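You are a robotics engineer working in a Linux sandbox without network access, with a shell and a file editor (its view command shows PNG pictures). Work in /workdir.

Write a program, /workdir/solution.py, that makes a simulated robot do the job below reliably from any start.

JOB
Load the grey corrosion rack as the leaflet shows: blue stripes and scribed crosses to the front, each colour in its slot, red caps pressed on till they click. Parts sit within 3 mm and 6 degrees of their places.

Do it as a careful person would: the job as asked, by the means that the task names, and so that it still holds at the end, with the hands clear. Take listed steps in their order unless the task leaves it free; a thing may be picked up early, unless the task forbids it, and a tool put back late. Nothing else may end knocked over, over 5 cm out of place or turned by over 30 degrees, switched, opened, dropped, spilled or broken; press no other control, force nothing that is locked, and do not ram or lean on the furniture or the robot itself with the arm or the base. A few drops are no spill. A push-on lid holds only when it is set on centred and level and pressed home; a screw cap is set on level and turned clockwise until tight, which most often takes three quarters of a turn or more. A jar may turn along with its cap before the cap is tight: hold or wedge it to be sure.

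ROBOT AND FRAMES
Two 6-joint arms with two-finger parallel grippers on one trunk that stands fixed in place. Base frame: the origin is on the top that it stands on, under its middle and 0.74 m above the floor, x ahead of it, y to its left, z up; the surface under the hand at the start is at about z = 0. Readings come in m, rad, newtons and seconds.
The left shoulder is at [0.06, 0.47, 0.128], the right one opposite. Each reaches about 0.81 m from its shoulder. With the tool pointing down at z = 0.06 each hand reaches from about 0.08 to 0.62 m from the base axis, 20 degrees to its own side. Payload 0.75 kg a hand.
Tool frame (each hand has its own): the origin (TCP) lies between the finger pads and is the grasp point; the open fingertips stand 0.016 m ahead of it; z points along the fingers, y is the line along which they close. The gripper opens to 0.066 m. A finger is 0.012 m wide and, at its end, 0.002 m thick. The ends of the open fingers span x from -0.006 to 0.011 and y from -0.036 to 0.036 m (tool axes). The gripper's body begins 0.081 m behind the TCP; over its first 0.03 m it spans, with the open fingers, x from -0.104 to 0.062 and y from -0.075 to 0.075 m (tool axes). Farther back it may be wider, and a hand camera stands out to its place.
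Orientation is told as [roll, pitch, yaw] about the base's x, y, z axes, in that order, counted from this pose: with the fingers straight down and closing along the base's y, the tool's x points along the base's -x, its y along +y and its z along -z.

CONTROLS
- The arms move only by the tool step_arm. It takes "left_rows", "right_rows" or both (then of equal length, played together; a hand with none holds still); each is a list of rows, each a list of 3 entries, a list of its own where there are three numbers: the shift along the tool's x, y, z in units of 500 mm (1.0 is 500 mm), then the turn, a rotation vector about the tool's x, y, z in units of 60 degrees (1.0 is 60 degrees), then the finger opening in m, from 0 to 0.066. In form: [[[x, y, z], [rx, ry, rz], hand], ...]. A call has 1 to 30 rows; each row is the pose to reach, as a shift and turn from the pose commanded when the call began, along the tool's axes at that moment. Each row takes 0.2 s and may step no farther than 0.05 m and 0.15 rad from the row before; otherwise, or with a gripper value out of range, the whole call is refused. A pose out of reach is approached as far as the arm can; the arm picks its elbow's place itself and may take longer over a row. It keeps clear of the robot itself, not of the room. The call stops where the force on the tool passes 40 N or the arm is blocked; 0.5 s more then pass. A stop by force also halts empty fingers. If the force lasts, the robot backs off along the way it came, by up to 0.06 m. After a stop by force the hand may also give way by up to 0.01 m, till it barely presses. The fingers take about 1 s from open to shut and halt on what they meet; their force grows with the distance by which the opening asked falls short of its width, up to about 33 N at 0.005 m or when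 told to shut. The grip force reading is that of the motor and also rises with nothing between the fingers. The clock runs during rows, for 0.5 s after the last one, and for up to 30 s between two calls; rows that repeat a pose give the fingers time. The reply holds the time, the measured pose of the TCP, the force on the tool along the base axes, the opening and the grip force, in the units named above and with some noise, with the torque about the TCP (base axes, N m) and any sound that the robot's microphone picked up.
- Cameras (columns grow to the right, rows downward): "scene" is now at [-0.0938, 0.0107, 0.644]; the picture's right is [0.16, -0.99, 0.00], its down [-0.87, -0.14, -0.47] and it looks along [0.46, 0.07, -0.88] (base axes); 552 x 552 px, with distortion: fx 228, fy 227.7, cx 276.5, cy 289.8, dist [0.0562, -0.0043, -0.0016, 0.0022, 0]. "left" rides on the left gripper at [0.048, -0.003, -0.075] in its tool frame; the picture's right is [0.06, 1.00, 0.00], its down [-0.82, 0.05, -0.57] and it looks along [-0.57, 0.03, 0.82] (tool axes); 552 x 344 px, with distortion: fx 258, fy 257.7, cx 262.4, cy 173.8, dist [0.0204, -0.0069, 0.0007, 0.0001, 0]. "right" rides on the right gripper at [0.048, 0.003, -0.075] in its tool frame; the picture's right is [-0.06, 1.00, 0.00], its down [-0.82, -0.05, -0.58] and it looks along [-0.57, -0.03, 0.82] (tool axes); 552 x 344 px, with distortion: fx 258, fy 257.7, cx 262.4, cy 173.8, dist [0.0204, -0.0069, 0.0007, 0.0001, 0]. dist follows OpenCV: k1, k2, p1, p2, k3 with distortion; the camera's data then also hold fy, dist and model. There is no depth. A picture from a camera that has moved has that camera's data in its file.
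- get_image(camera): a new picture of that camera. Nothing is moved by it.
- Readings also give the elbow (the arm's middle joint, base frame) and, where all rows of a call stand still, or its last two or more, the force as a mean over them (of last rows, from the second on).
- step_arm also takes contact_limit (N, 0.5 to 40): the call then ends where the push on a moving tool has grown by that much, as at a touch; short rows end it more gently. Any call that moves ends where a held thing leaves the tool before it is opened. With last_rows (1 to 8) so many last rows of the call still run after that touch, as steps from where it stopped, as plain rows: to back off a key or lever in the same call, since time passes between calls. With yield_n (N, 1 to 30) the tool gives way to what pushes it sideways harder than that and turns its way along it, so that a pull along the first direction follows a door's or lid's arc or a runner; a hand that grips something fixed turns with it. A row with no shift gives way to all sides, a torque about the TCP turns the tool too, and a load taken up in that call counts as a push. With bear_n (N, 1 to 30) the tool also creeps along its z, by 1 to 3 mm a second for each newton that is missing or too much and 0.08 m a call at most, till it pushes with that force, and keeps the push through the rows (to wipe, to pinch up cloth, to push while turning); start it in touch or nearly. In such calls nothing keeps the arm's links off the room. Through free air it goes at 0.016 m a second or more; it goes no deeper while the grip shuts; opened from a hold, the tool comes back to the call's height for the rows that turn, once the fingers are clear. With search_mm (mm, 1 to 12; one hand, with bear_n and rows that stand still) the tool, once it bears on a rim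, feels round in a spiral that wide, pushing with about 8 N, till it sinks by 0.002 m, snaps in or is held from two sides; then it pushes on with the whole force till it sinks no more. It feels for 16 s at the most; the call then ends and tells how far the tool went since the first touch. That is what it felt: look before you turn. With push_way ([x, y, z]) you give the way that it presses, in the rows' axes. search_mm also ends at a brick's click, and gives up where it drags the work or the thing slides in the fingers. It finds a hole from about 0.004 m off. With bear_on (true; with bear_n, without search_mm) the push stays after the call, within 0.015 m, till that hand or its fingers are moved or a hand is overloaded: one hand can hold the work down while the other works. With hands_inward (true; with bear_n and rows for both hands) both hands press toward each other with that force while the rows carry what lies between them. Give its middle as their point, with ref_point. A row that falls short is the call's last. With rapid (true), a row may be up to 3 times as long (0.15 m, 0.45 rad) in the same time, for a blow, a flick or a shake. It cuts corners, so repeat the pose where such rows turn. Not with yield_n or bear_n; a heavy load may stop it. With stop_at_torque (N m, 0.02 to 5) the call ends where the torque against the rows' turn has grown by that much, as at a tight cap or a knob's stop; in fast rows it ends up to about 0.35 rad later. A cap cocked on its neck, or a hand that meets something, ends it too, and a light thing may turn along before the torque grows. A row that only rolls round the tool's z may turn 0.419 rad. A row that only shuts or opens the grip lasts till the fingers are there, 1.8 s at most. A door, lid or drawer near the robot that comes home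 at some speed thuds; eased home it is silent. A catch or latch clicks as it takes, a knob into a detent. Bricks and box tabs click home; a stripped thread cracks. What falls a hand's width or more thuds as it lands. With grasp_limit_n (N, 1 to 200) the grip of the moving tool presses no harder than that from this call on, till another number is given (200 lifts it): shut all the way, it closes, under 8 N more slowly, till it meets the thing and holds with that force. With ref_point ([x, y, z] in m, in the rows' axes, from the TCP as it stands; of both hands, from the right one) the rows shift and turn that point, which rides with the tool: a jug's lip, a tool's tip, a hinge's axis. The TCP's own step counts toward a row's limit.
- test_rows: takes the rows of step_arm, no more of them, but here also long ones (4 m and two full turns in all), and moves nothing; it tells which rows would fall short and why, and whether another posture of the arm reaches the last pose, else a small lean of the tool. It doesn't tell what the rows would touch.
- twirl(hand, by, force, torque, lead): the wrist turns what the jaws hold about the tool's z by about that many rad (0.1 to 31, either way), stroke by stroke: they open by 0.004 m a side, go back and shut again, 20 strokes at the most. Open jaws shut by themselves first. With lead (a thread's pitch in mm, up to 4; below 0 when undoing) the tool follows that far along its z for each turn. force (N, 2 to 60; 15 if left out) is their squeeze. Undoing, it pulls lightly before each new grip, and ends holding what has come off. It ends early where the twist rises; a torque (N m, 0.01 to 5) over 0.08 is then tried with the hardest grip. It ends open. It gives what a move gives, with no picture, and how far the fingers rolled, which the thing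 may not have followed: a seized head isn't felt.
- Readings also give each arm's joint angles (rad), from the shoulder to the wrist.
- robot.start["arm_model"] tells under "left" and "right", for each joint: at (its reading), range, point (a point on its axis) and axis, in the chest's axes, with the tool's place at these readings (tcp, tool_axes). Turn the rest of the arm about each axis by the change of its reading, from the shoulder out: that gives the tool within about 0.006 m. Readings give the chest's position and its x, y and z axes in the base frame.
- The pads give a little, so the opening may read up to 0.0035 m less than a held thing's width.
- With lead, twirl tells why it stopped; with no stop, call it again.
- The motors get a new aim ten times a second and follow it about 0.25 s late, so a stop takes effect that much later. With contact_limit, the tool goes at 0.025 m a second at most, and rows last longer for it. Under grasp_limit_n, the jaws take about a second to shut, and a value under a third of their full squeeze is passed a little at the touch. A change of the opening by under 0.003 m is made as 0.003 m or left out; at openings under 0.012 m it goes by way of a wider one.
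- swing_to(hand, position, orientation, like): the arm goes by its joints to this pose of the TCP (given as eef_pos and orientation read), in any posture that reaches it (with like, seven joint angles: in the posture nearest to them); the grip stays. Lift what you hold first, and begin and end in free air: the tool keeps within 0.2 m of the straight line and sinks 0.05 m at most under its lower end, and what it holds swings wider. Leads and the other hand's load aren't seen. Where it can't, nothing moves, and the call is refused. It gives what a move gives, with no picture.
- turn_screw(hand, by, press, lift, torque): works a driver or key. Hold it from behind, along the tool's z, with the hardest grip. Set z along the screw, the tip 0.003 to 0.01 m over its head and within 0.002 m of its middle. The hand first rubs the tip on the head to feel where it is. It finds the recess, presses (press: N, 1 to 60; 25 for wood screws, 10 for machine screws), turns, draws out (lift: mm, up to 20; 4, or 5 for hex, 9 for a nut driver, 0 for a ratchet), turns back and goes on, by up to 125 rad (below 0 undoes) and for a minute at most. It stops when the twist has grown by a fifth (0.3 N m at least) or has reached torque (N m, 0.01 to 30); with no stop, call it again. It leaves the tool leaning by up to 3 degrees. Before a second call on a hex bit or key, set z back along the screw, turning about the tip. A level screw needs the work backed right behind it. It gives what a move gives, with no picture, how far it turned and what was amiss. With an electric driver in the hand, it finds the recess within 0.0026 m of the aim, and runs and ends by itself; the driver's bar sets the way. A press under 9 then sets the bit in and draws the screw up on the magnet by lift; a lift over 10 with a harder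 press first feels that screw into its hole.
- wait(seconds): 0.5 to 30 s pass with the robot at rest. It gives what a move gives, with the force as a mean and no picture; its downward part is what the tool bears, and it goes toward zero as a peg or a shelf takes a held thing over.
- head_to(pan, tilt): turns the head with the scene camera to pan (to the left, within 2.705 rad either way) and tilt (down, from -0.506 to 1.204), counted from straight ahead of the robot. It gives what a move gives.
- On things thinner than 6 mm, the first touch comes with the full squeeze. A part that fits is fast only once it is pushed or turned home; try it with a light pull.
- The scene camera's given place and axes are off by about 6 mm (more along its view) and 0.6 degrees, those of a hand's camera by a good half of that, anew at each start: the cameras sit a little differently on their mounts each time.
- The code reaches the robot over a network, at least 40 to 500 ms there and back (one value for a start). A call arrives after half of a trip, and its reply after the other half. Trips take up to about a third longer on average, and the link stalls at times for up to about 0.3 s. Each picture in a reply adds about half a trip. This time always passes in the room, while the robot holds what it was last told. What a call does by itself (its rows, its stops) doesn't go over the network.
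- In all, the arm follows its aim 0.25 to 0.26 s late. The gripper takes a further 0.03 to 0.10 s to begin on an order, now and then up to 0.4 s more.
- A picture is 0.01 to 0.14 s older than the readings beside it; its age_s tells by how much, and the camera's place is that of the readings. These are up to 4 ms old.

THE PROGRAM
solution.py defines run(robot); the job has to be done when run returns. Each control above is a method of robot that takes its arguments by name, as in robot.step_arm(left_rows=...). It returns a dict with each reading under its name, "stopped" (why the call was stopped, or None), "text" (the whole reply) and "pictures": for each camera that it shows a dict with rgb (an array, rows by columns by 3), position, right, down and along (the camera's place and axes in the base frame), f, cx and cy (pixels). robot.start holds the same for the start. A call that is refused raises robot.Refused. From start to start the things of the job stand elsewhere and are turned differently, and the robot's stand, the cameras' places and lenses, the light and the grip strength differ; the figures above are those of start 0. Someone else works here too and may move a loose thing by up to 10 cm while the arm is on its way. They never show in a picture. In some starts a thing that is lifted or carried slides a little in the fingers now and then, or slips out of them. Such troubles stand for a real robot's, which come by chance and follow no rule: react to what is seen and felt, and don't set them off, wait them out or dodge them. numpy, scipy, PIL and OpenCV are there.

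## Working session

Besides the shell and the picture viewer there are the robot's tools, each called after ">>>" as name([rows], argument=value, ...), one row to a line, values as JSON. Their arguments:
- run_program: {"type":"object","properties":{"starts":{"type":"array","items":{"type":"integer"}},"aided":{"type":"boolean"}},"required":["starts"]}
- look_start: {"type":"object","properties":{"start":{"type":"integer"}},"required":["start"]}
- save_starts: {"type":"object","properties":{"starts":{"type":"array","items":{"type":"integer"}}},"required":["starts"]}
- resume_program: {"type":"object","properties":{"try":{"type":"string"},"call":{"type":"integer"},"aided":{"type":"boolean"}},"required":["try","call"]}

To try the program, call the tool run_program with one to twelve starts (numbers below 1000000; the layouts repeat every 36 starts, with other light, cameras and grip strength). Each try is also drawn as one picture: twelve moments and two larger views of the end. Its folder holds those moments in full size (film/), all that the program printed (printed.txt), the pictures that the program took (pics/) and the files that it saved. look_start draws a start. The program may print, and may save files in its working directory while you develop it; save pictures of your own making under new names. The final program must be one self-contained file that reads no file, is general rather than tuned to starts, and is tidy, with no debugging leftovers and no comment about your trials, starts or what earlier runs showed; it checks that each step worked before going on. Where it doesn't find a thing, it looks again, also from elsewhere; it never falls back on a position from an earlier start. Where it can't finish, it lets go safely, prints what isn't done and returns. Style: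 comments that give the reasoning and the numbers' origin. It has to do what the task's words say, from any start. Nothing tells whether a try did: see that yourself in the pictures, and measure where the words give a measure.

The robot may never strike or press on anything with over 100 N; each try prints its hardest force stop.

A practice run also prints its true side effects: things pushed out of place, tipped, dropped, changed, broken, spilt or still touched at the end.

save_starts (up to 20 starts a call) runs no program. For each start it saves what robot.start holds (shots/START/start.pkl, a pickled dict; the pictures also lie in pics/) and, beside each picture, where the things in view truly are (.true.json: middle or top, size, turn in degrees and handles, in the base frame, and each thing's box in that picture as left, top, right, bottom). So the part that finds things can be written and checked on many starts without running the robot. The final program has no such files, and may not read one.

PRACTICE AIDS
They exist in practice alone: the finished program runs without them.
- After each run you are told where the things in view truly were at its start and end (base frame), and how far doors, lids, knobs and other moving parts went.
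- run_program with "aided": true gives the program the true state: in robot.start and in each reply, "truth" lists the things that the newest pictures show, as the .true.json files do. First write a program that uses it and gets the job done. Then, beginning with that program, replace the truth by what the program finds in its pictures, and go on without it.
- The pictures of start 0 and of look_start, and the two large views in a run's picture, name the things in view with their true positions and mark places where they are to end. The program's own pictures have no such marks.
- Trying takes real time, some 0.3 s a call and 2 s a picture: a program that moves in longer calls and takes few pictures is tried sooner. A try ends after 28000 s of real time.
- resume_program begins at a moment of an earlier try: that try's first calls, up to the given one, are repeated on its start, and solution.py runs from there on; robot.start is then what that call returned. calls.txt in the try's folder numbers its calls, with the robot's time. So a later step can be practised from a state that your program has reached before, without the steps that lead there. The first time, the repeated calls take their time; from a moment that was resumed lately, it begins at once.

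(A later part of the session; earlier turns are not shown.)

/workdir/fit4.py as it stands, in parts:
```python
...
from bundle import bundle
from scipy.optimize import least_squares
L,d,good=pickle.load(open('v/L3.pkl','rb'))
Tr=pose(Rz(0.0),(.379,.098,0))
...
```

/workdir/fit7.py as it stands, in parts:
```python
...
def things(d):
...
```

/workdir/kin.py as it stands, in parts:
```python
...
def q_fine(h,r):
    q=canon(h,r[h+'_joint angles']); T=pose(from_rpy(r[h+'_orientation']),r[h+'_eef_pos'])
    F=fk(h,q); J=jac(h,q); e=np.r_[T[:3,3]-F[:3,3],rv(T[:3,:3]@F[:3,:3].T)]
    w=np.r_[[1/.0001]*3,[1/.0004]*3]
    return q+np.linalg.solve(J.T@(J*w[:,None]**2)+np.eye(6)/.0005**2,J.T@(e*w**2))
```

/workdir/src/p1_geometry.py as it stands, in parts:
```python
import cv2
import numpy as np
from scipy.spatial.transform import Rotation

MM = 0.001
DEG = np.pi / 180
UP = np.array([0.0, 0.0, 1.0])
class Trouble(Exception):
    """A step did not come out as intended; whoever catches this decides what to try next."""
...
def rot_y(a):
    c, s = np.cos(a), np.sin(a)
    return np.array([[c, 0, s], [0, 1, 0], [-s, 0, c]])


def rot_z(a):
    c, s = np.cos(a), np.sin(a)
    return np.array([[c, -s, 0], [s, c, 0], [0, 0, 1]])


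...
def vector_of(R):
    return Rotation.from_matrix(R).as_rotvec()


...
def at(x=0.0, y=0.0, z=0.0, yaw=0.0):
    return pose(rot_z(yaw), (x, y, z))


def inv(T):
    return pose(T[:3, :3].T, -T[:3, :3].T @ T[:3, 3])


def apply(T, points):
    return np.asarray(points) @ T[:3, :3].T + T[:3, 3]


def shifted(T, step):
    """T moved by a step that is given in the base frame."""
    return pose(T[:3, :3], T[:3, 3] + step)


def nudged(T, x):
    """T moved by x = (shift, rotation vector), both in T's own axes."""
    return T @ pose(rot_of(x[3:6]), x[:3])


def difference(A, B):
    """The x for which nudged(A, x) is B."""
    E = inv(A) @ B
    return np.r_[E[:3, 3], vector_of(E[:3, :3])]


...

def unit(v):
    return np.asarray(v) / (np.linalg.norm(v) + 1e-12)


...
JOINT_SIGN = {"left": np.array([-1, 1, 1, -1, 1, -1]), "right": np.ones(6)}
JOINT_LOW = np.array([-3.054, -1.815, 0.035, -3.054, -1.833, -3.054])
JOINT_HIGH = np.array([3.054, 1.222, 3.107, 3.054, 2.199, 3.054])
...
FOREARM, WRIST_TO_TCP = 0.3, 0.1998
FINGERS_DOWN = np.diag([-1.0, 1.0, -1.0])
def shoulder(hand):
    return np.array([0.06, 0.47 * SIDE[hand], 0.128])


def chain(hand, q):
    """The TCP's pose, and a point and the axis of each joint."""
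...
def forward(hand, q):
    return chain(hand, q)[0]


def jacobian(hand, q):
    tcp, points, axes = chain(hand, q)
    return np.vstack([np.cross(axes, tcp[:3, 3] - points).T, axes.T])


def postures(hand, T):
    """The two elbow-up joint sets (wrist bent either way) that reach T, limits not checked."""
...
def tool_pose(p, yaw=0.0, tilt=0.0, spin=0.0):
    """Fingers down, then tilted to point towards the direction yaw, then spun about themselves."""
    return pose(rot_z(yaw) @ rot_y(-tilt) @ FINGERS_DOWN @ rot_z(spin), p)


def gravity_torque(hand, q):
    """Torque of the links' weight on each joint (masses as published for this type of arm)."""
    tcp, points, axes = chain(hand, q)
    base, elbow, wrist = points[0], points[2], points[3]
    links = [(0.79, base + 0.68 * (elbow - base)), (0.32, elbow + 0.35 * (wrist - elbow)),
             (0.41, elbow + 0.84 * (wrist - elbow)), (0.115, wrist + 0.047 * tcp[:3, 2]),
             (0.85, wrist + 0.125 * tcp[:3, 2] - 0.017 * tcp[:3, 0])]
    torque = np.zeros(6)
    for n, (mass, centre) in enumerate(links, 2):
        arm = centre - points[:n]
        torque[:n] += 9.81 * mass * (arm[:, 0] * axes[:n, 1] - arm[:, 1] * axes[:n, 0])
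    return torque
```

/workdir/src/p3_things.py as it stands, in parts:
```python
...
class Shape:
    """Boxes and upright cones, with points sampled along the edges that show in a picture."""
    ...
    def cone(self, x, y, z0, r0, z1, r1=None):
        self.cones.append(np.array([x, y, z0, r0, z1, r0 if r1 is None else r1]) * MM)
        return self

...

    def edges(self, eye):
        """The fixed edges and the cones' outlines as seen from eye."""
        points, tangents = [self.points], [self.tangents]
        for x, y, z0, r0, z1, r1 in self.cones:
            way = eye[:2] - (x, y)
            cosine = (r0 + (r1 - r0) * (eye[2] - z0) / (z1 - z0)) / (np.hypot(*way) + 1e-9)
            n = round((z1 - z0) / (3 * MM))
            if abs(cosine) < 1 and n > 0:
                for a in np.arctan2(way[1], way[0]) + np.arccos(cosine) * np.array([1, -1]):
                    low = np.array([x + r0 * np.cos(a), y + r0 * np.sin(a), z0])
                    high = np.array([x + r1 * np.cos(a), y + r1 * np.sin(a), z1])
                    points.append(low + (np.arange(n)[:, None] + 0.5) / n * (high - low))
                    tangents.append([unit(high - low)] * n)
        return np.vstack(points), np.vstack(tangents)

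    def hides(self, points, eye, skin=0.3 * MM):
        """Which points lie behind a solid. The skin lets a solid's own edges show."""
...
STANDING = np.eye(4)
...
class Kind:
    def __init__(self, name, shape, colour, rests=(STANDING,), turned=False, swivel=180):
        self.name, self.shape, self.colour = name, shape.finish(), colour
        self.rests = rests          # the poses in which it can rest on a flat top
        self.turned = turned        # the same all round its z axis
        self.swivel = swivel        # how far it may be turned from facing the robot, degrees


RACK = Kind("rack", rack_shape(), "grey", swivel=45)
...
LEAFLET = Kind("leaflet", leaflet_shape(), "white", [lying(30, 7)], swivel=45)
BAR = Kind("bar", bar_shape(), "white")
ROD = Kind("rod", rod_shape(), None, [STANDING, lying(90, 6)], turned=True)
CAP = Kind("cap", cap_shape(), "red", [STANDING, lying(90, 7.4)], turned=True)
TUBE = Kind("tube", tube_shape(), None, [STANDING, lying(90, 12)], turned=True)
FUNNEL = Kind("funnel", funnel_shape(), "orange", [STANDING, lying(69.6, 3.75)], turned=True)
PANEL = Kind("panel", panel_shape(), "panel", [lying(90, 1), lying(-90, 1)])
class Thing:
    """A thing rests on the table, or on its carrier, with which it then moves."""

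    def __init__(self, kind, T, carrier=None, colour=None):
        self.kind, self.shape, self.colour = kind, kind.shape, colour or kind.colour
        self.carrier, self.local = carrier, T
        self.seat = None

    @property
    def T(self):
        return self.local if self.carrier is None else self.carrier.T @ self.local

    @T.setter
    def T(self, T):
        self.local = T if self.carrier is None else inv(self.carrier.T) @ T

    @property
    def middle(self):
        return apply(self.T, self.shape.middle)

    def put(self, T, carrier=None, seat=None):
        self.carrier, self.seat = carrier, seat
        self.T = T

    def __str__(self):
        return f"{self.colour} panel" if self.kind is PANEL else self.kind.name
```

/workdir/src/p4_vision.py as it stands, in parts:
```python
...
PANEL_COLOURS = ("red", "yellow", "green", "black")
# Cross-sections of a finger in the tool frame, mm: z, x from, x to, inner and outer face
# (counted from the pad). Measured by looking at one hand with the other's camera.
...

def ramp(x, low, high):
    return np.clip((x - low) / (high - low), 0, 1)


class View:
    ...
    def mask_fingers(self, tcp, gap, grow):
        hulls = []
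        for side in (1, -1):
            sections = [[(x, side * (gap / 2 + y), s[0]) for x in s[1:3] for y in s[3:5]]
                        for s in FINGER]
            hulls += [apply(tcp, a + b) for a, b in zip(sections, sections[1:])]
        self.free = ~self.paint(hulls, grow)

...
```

```bash
cd /workdir
python - <<'E'
import re
def sub(f,a,b):
    s=open(f).read(); assert s.count(a)==1,(f,a,s.count(a)); open(f,'w').write(s.replace(a,b))
f='src/p1_geometry.py'
sub(f,'import cv2\n','from collections import namedtuple\nfrom itertools import product\n\nimport cv2\n')
sub(f,'from scipy.spatial','from scipy.optimize import least_squares\nfrom scipy.spatial')
sub(f,'''def gravity_torque(hand, q):
    """Torque of the links' weight on each joint (masses as published for this type of arm)."""''','''def gravity_torque(hand, q, load=0.0):
    """Torque on each joint from a load (kg) and the links (masses published for this arm type)."""''')
sub(f,'''             (0.85, wrist + 0.125 * tcp[:3, 2] - 0.017 * tcp[:3, 0])]''','''             (0.85, wrist + 0.125 * tcp[:3, 2] - 0.017 * tcp[:3, 0]), (load, tcp[:3, 3])]''')
sub(f,'''        arm = centre - points[:n]
        torque[:n] += 9.81 * mass * (arm[:, 0] * axes[:n, 1] - arm[:, 1] * axes[:n, 0])''','''        lever = centre - points[:n]
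        torque[:n] += 9.81 * mass * (lever[:, 0] * axes[:n, 1] - lever[:, 1] * axes[:n, 0])''')
sub(f,'''def unit(v):''','''def heading(v):
    return np.arctan2(v[1], v[0])


def unit(v):''')

f='src/p3_things.py'
sub(f,'''    def edges(self, eye):''','''    def surface(self, step):
        """Points spread over the faces, at most `step` apart."""
        spread = lambda a, b: np.linspace(a, b, int(np.ceil(abs(b - a) / step)) + 1)
        found = []
        for low, high in self.boxes:
            grid = np.array(list(product(*map(spread, low, high))))
            found.append(grid[((grid == low) | (grid == high)).any(1)])
        for x, y, z0, r0, z1, r1 in self.cones:
            for z in spread(z0, z1):
                r = np.interp(z, (z0, z1), (r0, r1))
                a = spread(0, 2 * np.pi * r)[1:] / r
                found.append(np.c_[x + r * np.cos(a), y + r * np.sin(a), z + 0 * a])
        return np.vstack(found)

    def edges(self, eye):''')
sub(f,'''        self.turned = turned ''','''        self.skin = shape.surface(np.clip(shape.radius / 8, 7 * MM, 25 * MM))
        self.turned = turned ''')
sub(f,'''        self.seat = None
''','''        self.seat = None
        self.doubt = 0.0            # how far its place may be off
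''')
sub(f,'''    """A thing rests on the table, or on its carrier, with which it then moves."""''','''    """A thing rests on the table, or moves with its carrier: another thing, or an arm."""''')
s=open(f).read()
s+='''

# A pose of a thing relative to its carrier, how deep it is stuck in there, and a cost for using it.
Place = namedtuple("Place", "local depth cost", defaults=[0.0])


class Seat:
    """Where a thing of some kind belongs. It is let go at one of the entries and ends at `home`."""

    def __init__(self, kind, carrier, local, depth, colour=None, entries=None):
        self.kind, self.carrier, self.colour = kind, carrier, colour or kind.colour
        self.home = Place(local, depth * MM)
        self.entries = entries or [self.home]

    def pose(self, local=None):
        base = STANDING if self.carrier is None else self.carrier.T
        return base @ (self.home.local if local is None else local)


def socket(kind, carrier, xy, floor, rim):
    return Seat(kind, carrier, at(xy[0] * MM, xy[1] * MM, floor * MM), rim - floor)


def cap_seat(rod):
    """The cap slides 12 mm down the rod's tip freely; the last millimetre is the click."""
    return Seat(CAP, rod, at(z=81 * MM), 13, entries=[Place(at(z=82 * MM), 12 * MM)])


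def funnel_seat(tube):
    """The cone is as wide as the tube's bore 37.8 mm above the end of the spout."""
    return Seat(FUNNEL, tube, at(z=62.2 * MM), 37.8)


def slot(bar, y, colour):
    """A slot leans back by 15 degrees and is 18 mm deep. A panel that leans less goes in only
    part of the way and slides home when it is let go; this gives the hand more room."""
    def leaning(lean, depth):
        return pose(rot_y(lean * DEG), (2.2 * MM, y * MM, 22 * MM)) @ at(z=-depth * MM)
    entries = [Place(leaning(lean, depth), depth * MM, cost)
               for lean, depth, cost in ((13, 15, 0), (7, 10, 0.7), (0, 6.5, 1.5))]
    return Seat(PANEL, bar, leaning(15, 18), 18, colour, entries)


# The robot's own parts, measured by looking at one hand with the other's camera.
# Cross-sections of a finger in the tool frame: z, x from, x to, inner and outer face (from the pad).
FINGER = np.array([(16, -1.5, 8.5, 0, 2), (0, -7, 13, 0, 8.5), (-20, -16, 16.5, 2.5, 20),
                   (-42, -26, 27, 4, 25), (-55, -25, 24, 4, 25), (-72, -18, 18, 4, 25)])
PAD_MIDDLE_X, FINGERTIP_Z = 3.5 * MM, 16 * MM


def finger_shape(side):
    shape, levels = Shape(), [16, 13, 9, 4, -2, -8, -14, -21, -28, -35, -56, -72]
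    for high, low in zip(levels, levels[1:]):
        x0, x1, y0, y1 = (np.interp((high + low) / 2, FINGER[::-1, 0], c) for c in FINGER[::-1, 1:].T)
        shape.box(x0, x1, *sorted((side * y0, side * y1)), low, high, edges=False)
    return shape


def hand_shape():
    shape = Shape().cone(0, 0, -235, 40, -130)                  # wrist
    for box in ((-18, 18, -75, 75, -95, -72),                   # rail
                (-35, 20, -30, 30, -130, -95),                  # motor
                (-104, -35, -22, 22, -137, -97),                # unused camera on its bracket
                (20, 62, -22, 22, -92, -72)):                   # the hand's camera
        shape.box(*box, edges=False)
    return shape


def mount_shape():
    """The arms' bases and the head's pole."""
    shape = Shape().box(-150, 100, -60, 60, 0, 700, edges=False)
    for y in (470, -470):
        shape.cone(60, y, 0, 110, 25).cone(60, y, 25, 75, 165)
    return shape


FINGERS = {side: Kind("finger", finger_shape(side), "black") for side in (1, -1)}
HAND = Kind("hand", hand_shape(), "black")
FOREARM_LINK = Kind("forearm", Shape().cone(0, 0, -30, 35, 300), "black")
UPPER_LINK = Kind("upper arm", Shape().cone(30, 0, 0, 55, 300), "black")
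MOUNTS = Kind("mounts", mount_shape(), "black")


def arm_parts(arm, q, gap):
    """The kind and pose of each part of the arm, from the fingers back."""
    T = arm.true_pose(q)
    _, points, axes = chain(arm.hand, q)
    turn = rot_z(q[0])
    return [(FINGERS[side], T @ at(y=side * gap / 2)) for side in FINGERS] + [
        (HAND, T), (FOREARM_LINK, pose(turn @ rot_y(q[1] + q[2]), points[2])),
        (UPPER_LINK, pose(turn @ rot_y(q[1]), points[0]))]


def body(arm, q=None):
    """The arm as a list of things, to stand in the other arm's way or view."""
    return [Thing(kind, T) for kind, T in arm_parts(arm, arm.q if q is None else q, arm.gap)]
'''
s=s.replace("    _, points, axes = chain(arm.hand, q)\n    turn = rot_z(q[0])\n","    points, turn = chain(arm.hand, q)[1], rot_z(q[0])\n")
open(f,'w').write(s)

f='src/p4_vision.py'
s=open(f).read()
a=s.index('# Cross-sections of a finger'); b=s.index('\n\ndef ramp')
s=s[:a]+s[b:]
s=s.replace("for s in FINGER]","for s in FINGER * MM]")
open(f,'w').write(s)
E
cat > src/p2_arm.py <<'E'
from p1_geometry import *


# ----------------------------------------------------------------------------------------------
# Moving one arm precisely in spite of its soft joints
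# ----------------------------------------------------------------------------------------------

# Each joint behaves like a spring with dry friction: it rests below its aim in proportion to the
# gravity torque, and trails it by a fixed band in the direction in which it last turned. The
# figures (rad per N m, rad) come from comparing aims with joint readings.
SAG = np.array([0, 2.25, 1.7, 0, 4, 0]) * 1e-3
BAND = np.array([2, 4, 6.5, 3, 3.5, 3]) * 1e-3
BAND_PER_TORQUE = np.array([0, 1.1, 0, 0, 0, 0]) * 1e-3
STIFFNESS = np.array([43, 265, 227, 10.45, 37.1, 10.4])       # N m per rad
WIDE_OPEN = 0.066


class Arm:
    def __init__(self, robot, hand):
        self.robot, self.hand = robot, hand
        # Calibration: joint offsets, joint flex per N m, camera mount error, shift of the base.
        self.errors = np.zeros(21)
        self.held, self.load, self.clicked = None, 0.0, False
        self.read(robot.start)
        self.aim, self.opening = self.q.copy(), WIDE_OPEN

    def read(self, reply):
        """Take in the readings. The TCP's pose has more digits than the joints, so use both."""
        get = lambda name: np.array(reply[f"{self.hand}_{name}"], float)
        q = get("joint angles")[[0, 1, 3, 4, 5, 6]] * JOINT_SIGN[self.hand]
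        R = Rotation.from_euler("xyz", get("orientation")).as_matrix() @ FINGERS_DOWN
        T = forward(self.hand, q)
        weight = 1 / np.repeat([1e-4, 4e-4], 3)
        miss = np.r_[get("eef_pos") - T[:3, 3], vector_of(R @ T[:3, :3].T)] * weight
        J = jacobian(self.hand, q) * weight[:, None]
        self.q = q + np.linalg.solve(J.T @ J + np.eye(6) / 5e-4 ** 2, J.T @ miss)
        self.T, self.gap, self.reply = self.true_pose(self.q), float(get("opening")), reply
        self.clicked |= any(word in str(reply.get("heard")) for word in ("snap", "click"))

    def true_pose(self, q, errors=None):
        """Where the TCP truly is at these joint readings."""
        e = self.errors if errors is None else errors
        flex = e[6:12] * gravity_torque(self.hand, q, self.load)
        return shifted(forward(self.hand, q + e[:6] + flex), e[18:21])

    def solutions(self, T, margin=0.08):
        """Joint readings at which the TCP truly is at T."""
        e = self.errors
        found = [q - e[:6] for q in postures(self.hand, shifted(T, -e[18:21]))]
        return [q - e[6:12] * gravity_torque(self.hand, q, self.load) for q in found
                if np.all(q > JOINT_LOW + margin) and np.all(q < JOINT_HIGH - margin)]

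    def solve(self, T, near):
        found = [q for q in self.solutions(T, 0.02) if np.abs(q - near).max() < 1.0]
        if not found:
            raise Trouble(f"the {self.hand} arm cannot reach that far")
        return min(found, key=lambda q: np.abs(q - near).sum())

    def lag(self, q):
        """Where the joints rest relative to their aim, and the friction band round that."""
        torque = gravity_torque(self.hand, q)
        extra = (gravity_torque(self.hand, q, self.load) - torque) / STIFFNESS
        return SAG * torque + extra, BAND + BAND_PER_TORQUE * np.abs(torque)

    def take(self, reply, aim):
        self.read(reply)
        self.aim = aim
        if reply["stopped"]:
            self.aim = self.q - self.lag(self.q)[0]
            raise Trouble(f"the {self.hand} arm was stopped: {reply['stopped']}")

    def send(self, aims, opening=None, **options):
        """Take the motors through the given aims, one a row."""
        self.opening = self.opening if opening is None else opening
        for k in range(0, len(aims), 30):
            start, part = forward(self.hand, self.aim), aims[k:k + 30]
            steps = [difference(start, forward(self.hand, q)) for q in part]
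            rows = [[list(x[:3] / 0.5), list(x[3:] / (60 * DEG)), float(self.opening)] for x in steps]
            self.take(self.robot.step_arm(**{self.hand + "_rows": rows}, **options), part[-1])

    def follow(self, path, rest=True, **options):
        """Lead each joint along the path by its friction band. To rest, the aims then go back to
        the middle of the bands, where the joints do not creep on."""
        before, lead, aims = self.q, np.zeros(6), []
        for q in path:
            sag, band = self.lag(q)
            lead, before = np.clip(lead + (q - before) / 0.0015, -1, 1), q
            aims.append(q - sag + band * lead)
        self.send(aims + [aims[-1], aims[-1], path[-1] - sag] * rest, **options)

    def line(self, T, step=0.012, point=(0, 0, 0), **options):
        """Straight to T, in steps of at most `step` a row that shorten towards the end.
        Shoulder and elbow jump rather than turn by less than 3 or 4 mrad; so they then stay as
        they are, and the wrist brings `point` (tool axes) over its place instead."""
        x = difference(self.T, T)
        rows = int(max(np.linalg.norm(x[:3]) / step, np.linalg.norm(x[3:]) / 0.08) * 1.4) + 1
        path = [self.q]
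        for s in np.arange(1, rows + 1) / rows:
            path.append(self.solve(nudged(self.T, x * (1 - (1 - s) ** 1.4)), path[-1]))
        path = np.array(path[1:])
        still = np.abs(path - self.q).max(0) < (0, 0.003, 0.004, 0, 0, 0)
        if still.any():
            J = jacobian(self.hand, self.q)
            J[:3] += np.cross(J[3:].T, self.T[:3, :3] @ point).T
            J /= np.array([0.3 * MM, 0.3 * MM, 2 * MM, 0.01, 0.01, 0.01])[:, None]
            left_out = (path - self.q)[:, still]
            path[:, ~still] += np.linalg.lstsq(J[:, ~still], J[:, still] @ left_out.T, rcond=0.01)[0].T
            path[:, still] -= left_out
        self.follow(path, **options)

    def settle(self, T, points, tolerance, step=0.012):
        """Go to T, and again till these points (tool axes) are over their places."""
        for _ in range(5):
            self.line(T, step, np.mean(points, 0))
            miss = apply(self.T, points) - apply(T, points)
            if np.hypot(*miss.T[:2]).max() < tolerance and abs(miss[:, 2].mean()) < tolerance + 1.2 * MM:
                break

    def swing(self, q):
        """Through free air by the joints."""
        sag, band = self.lag(q)
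        aim = q - sag + band * np.clip((q - self.q) / 0.01, -1, 1)
        T = forward(self.hand, aim)
        self.take(self.robot.swing_to(
            hand=self.hand, position=list(T[:3, 3]),
            orientation=list(Rotation.from_matrix(T[:3, :3] @ FINGERS_DOWN).as_euler("xyz")),
            like=list(np.insert(aim * JOINT_SIGN[self.hand], 2, 0.0))), aim)

    def fingers(self, opening, **options):
        self.send([self.aim] * 2, opening, **options)

    def relax(self):
        """Aim at where the arm is, so that it neither presses nor springs when it lets go."""
        self.send([self.q - self.lag(self.q)[0]])
E
cat > src/p6_plan.py <<'E'
from p5_find import *


# ----------------------------------------------------------------------------------------------
# Planning: grasps, postures and ways that keep clear of everything
# ----------------------------------------------------------------------------------------------

# Least room kept round the fingers and round the rest of the arm in slow, straight moves, and
# round everything in a swing. The arm follows a straight line to about 1.5 mm.
FINGER_ROOM, BODY_ROOM, SWING_ROOM = 1.5 * MM, 4 * MM, 18 * MM
APPROACH = 0.06         # the open hand comes and goes this far along its own axis
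HOVER = 0.022           # a part is measured this far above the mouth of its seat
CEILING = 0.36          # high enough to carry anything over the loaded rack
CAMERA = np.array([0.048, 0, -0.075])
SIGHT = np.array([-np.sin(20 * DEG), 0, np.cos(20 * DEG)])     # the fingers hide least this way

# How a kind is held: its width, the squeeze (N), its mass (kg), the points of it that may lie
# between the pads (y, z), how far beyond the TCP, the hand's slant against its axis (degrees),
# and the room on each side of it for the open fingers. Earlier choices are preferred.
Grip = namedtuple("Grip", "width force mass points depths slants plays")
GRIPS = {
    ROD: Grip(12, 25, 0.03, [(0, 64), (0, 52)], [4, 12], [0, 15, 30, 45, 60, 75, 90], [9, 4]),
    CAP: Grip(15, 16, 0.0, [(0, 11)], [7, 10, 13], [0, 15, 30, 45, 60, 75, 90], [7, 3.5]),
    TUBE: Grip(24, 20, 0.02, [(0, 80), (0, 60)], [4, 8], [0, 15, 30, 45, 60, 75, 90], [9, 4]),
    FUNNEL: Grip(54, 12, 0.0, [(0, 67)], [2], [0, 15, 30, 45, 60, 75], [6]),
    BAR: Grip(31, 33, 0.17, [(0, 13), (30, 13), (-30, 13)], [6, 10], [0, 10, 20, 30, 40], [9, 4]),
    PANEL: Grip(2, 33, 0.02, [(0, 62), (12, 62), (-12, 62)], [4, 10], [0, 10, 20, 30, 40, 50], [13, 7]),
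}

Grasp = namedtuple("Grasp", "cost local opening")           # local: the thing in the tool frame
Station = namedtuple("Station", "cost q place")             # where the fingers close or open
Plan = namedtuple("Plan", "cost arm thing grasp pick seat put")


class Room:
    """The things as obstacles, as they stand at this moment."""

    def __init__(self, things, floor=0.0):
        self.things, self.floor = things, floor
        self.backs = [inv(thing.T) for thing in things]
        corners = [apply(thing.T, thing.shape.corners) for thing in things]
        self.low = np.array([c.min(0) - thing.doubt for c, thing in zip(corners, things)])
        self.high = np.array([c.max(0) + thing.doubt for c, thing in zip(corners, things)])

    def gap(self, points, most):
        """The least distance of the points from anything, if under `most`."""
        least = min(most, points[:, 2].min() - self.floor)
        low, high = self.low - most, self.high + most
        for k in np.flatnonzero(((low < points.max(0)) & (high > points.min(0))).all(1)):
            near, thing = points[((points > low[k]) & (points < high[k])).all(1)], self.things[k]
            if len(near):
                least = min(least, thing.shape.distance(apply(self.backs[k], near)).min() - thing.doubt)
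        return least

    def spare(self, arm, q, opening, most, held=None):
        """How much more than the least room the arm has at q; below 0 if too little."""
        parts = arm_parts(arm, q, opening)[:4]
        if held:
            parts.append((held.kind, parts[2][1] @ held.local))
        for (kind, T), room in zip(parts, (FINGER_ROOM, FINGER_ROOM, BODY_ROOM, BODY_ROOM, 0)):
            most = self.gap(apply(T, kind.skin), most + room) - room
            if most < 0:
                break
        return most

    def allows_swing(self, arm, a, b):
        """Is the straight way in joint space free, and within the bounds that swing_to sets?"""
        shares = np.linspace(0, 1, int(np.abs(b - a) @ (0.6, 0.6, 0.45, 0.2, 0.25, 0.15) / 0.04) + 3)
        path = a + shares[:, None] * (b - a)
        tcp = np.array([forward(arm.hand, q)[:3, 3] for q in path])
        way = unit(tcp[-1] - tcp[0])
        if (np.linalg.norm(np.cross(tcp - tcp[0], way), axis=1).max() > 0.18
                or tcp[:, 2].min() < tcp[[0, -1], 2].min() - 0.04):
            return False
        return all(self.spare(arm, q, arm.gap, SWING_ROOM, arm.held) > SWING_ROOM - 1e-6
                   for q in path[1:-1])

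    def hidden(self, points, eye):
        return np.any([thing.shape.hides(apply(back, points), apply(back, eye))
                       for thing, back in zip(self.things, self.backs)], 0)


def strain(q):
    """Cost of a posture: a stretched or folded elbow and a straight wrist make fine moves hard."""
    if q[2] < 0.55 or abs(q[4]) < 0.2:
        return np.inf
    over = np.array([(1.0 - q[2]) / 0.3, (q[2] - 2.6) / 0.15, (0.45 - abs(q[4])) / 0.15,
                     (q[4] - 2.0) / 0.15]).clip(0)
    return over @ over + 0.15 * q[3] ** 2 + 0.05 * q[5] ** 2


def ladder(arm, q):
    """Postures that lead straight up from q, drawing in where the arm would be stretched."""
    T, rungs = arm.true_pose(q), [q]
    while T[2, 3] < CEILING:
        wrist = apply(T, (0, 0, -WRIST_TO_TCP)) - shoulder(arm.hand) + UP * 0.025
        beyond = np.hypot(*wrist[:2]) - np.sqrt(max(0.592 ** 2 - wrist[2] ** 2, 0))
        T = shifted(T, UP * 0.025 - np.clip(beyond, 0, 0.03) * unit(wrist * (1, 1, 0)))
        found = [n for n in arm.solutions(T, 0.03) if np.abs(n - rungs[-1]).max() < 0.5]
        if not found or abs(found[0][4]) < 0.12:
            break
        rungs.append(found[0])
    return rungs


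def route(arm, goal, room):
    """Rungs up from where the arm is and rungs down to the goal, with a free swing between."""
    ends = []
    for rungs in (ladder(arm, arm.q), ladder(arm, goal)):
        spare = np.array([room.spare(arm, q, arm.gap, SWING_ROOM, arm.held) for q in rungs])
        # Going up may start in a tight place, but must not make it tighter.
        usable = np.minimum.accumulate(spare) > min(spare[0], 0) - 1 * MM
        ends.append([rungs[:k + 1] for k in np.flatnonzero(usable & (spare > SWING_ROOM - 1e-6))])
    for up, down in sorted(product(*ends), key=lambda pair: len(pair[0]) + len(pair[1])):
        if room.allows_swing(arm, up[-1], down[-1]):
            yield up[1:], down[::-1]


def viewpoints(arm, point, distances, tilts, spins=(0,)):
    """Postures from which the hand's camera looks at the point, each with the camera's place."""
    ahead = heading(point - shoulder(arm.hand))
    for distance, tilt, turn, spin in product(distances, tilts, range(-180, 180, 30), spins):
        R = tool_pose(point, ahead + turn * DEG, tilt * DEG, spin * DEG)[:3, :3]
        eye = point - distance * R @ SIGHT
        for q in arm.solutions(pose(R, eye - R @ CAMERA)):
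            if strain(q) < 3:
                yield q, eye


def grasps(thing):
    """All ways to hold the thing, with a cost for slant and for the later choices."""
    grip, found = GRIPS[thing.kind], []
    numbered = map(enumerate, (grip.points, grip.depths, grip.plays))
    for ((a, (y, z)), (b, depth), (c, play)), slant, spin in product(product(*numbered), grip.slants, (0, np.pi)):
        for yaw in [0] if thing.kind.turned else [np.pi / 2, -np.pi / 2][:1 + (slant > 0)]:
            tool = tool_pose((0, y * MM, z * MM), yaw, slant * DEG, spin)
            found.append(Grasp((slant / 40) ** 2 + 1.5 * (a > 0) + 0.4 * b + 1.0 * c,
                               at(PAD_MIDDLE_X, 0, depth * MM) @ inv(tool), (grip.width + 2 * play) * MM))
    return found


def turns(kind, base, place):
    """The place, with a round thing turned in all ways that leave the fingers closing level."""
    if not kind.turned:
        return [place]
    upright = abs((base @ place.local)[2, 2]) > 0.9
    return [place._replace(local=place.local @ at(yaw=a * DEG)) for a in range(0, 360, 15 if upright else 180)]


def way_out(T, depth):
    """The direction in which a thing at T comes free."""
    return T[:3, 2] if depth else UP


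def stations(arm, grasp, base, places):
    found, back = [], inv(grasp.local)
    for place in places:
        tool = base @ place.local @ back
        if tool[2, 2] < 0.1:
            found += [Station(strain(q) + place.cost, q, place) for q in arm.solutions(tool)]
    return sorted((s for s in found if s.cost < np.inf), key=lambda s: s.cost)


def tightness(arm, grasp, base, station, room):
    """Cost for the lack of room at a station and on the straight ways into and out of it."""
    T = base @ station.place.local
    tool, spare = T @ inv(grasp.local), 8 * MM
    out = way_out(T, station.place.depth) * (station.place.depth + HOVER)
    for step, shares in ((-APPROACH * tool[:3, 2], (0, 0.15, 0.35, 0.65, 1)), (out, (0.3, 0.65, 1))):
        q = station.q
        for share in shares:
            found = [n for n in arm.solutions(shifted(tool, share * step), 0.05)
                     if np.abs(n - q).max() < 0.6 and n[2] > 0.45 and abs(n[4]) > 0.15]
            if not found:
                return np.inf
            q = found[0]
            spare = room.spare(arm, q, grasp.opening, spare)
            if spare < 0:
                return np.inf
    return 2.5 * (1 - spare / (8 * MM)) ** 2


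def best_station(arm, grasp, base, options, room, limit):
    best = None
    for station in options:
        if station.cost >= limit:
            break
        cost = station.cost + tightness(arm, grasp, base, station, room)
        if cost < limit:
            best, limit = station._replace(cost=cost), cost
    return best


def plan_move(arms, thing, seat, obstacles, limit, source=None):
    """The cheapest way under `limit` to bring the thing to the seat, or None. It is taken from the
    seat `source` if that is given, else from where it is, which may be in a hand."""
    room = Room([t for t in obstacles if t is not thing])
    holder = None if source else next((arm for arm in arms if arm.held is thing), None)
    start = source.pose() if source else thing.T
    depth = (source or thing.seat).home.depth if source or thing.seat else 0.0
    here = turns(thing.kind, start, Place(STANDING, depth))
    base = seat.pose(STANDING)
    there = [place for entry in seat.entries for place in turns(thing.kind, base, entry)]
    choices = [Grasp(0.0, thing.local, holder.release)] if holder else grasps(thing)
    best = None
    for grasp, arm in product(sorted(choices, key=lambda g: g.cost), [holder] if holder else arms):
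        if grasp.cost >= limit:
            break
        ends = [(base, there)] + [(start, here)] * (not holder)
        options = []
        for T, places in ends:
            options.append(stations(arm, grasp, T, places))
            if not options[-1]:
                break
        if not options[-1] or not fits_hand(thing, grasp):
            continue
        cost, chosen = grasp.cost + sum(o[0].cost for o in options), []
        for (T, _), option in zip(ends, options):
            cost -= option[0].cost
            chosen.append(best_station(arm, grasp, T, option, room, limit - cost))
            if not chosen[-1]:
                break
            cost += chosen[-1].cost
        else:
            best, limit = Plan(cost, arm, thing, grasp, None if holder else chosen[1], seat, chosen[0]), cost
    return best


def fits_hand(thing, grasp):
    return thing.shape.distance(apply(inv(grasp.local), HAND.skin)).min() > BODY_ROOM
E
python -c "
import sys,time; sys.path.insert(0,'src'); t=time.time()
from p6_plan import *
print(time.time()-t,[(k.name,len(k.skin)) for k in (FINGERS[1],HAND,FOREARM_LINK,BAR,PANEL,ROD,FUNNEL,CAP,TUBE,RACK,LEAFLET)],[len(grasps(Thing(k,np.eye(4)))) for k in GRIPS])"; df -h /workdir | tail -1
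```

```text
0.3499641418457031 [('finger', 548), ('hand', 497), ('forearm', 187), ('bar', 138), ('panel', 216), ('rod', 101), ('funnel', 185), ('cap', 40), ('tube', 197), ('rack', 390), ('leaflet', 504)] [112, 84, 112, 12, 216, 264]
/dev/vda        252G  4.5G   77G   6% /
```

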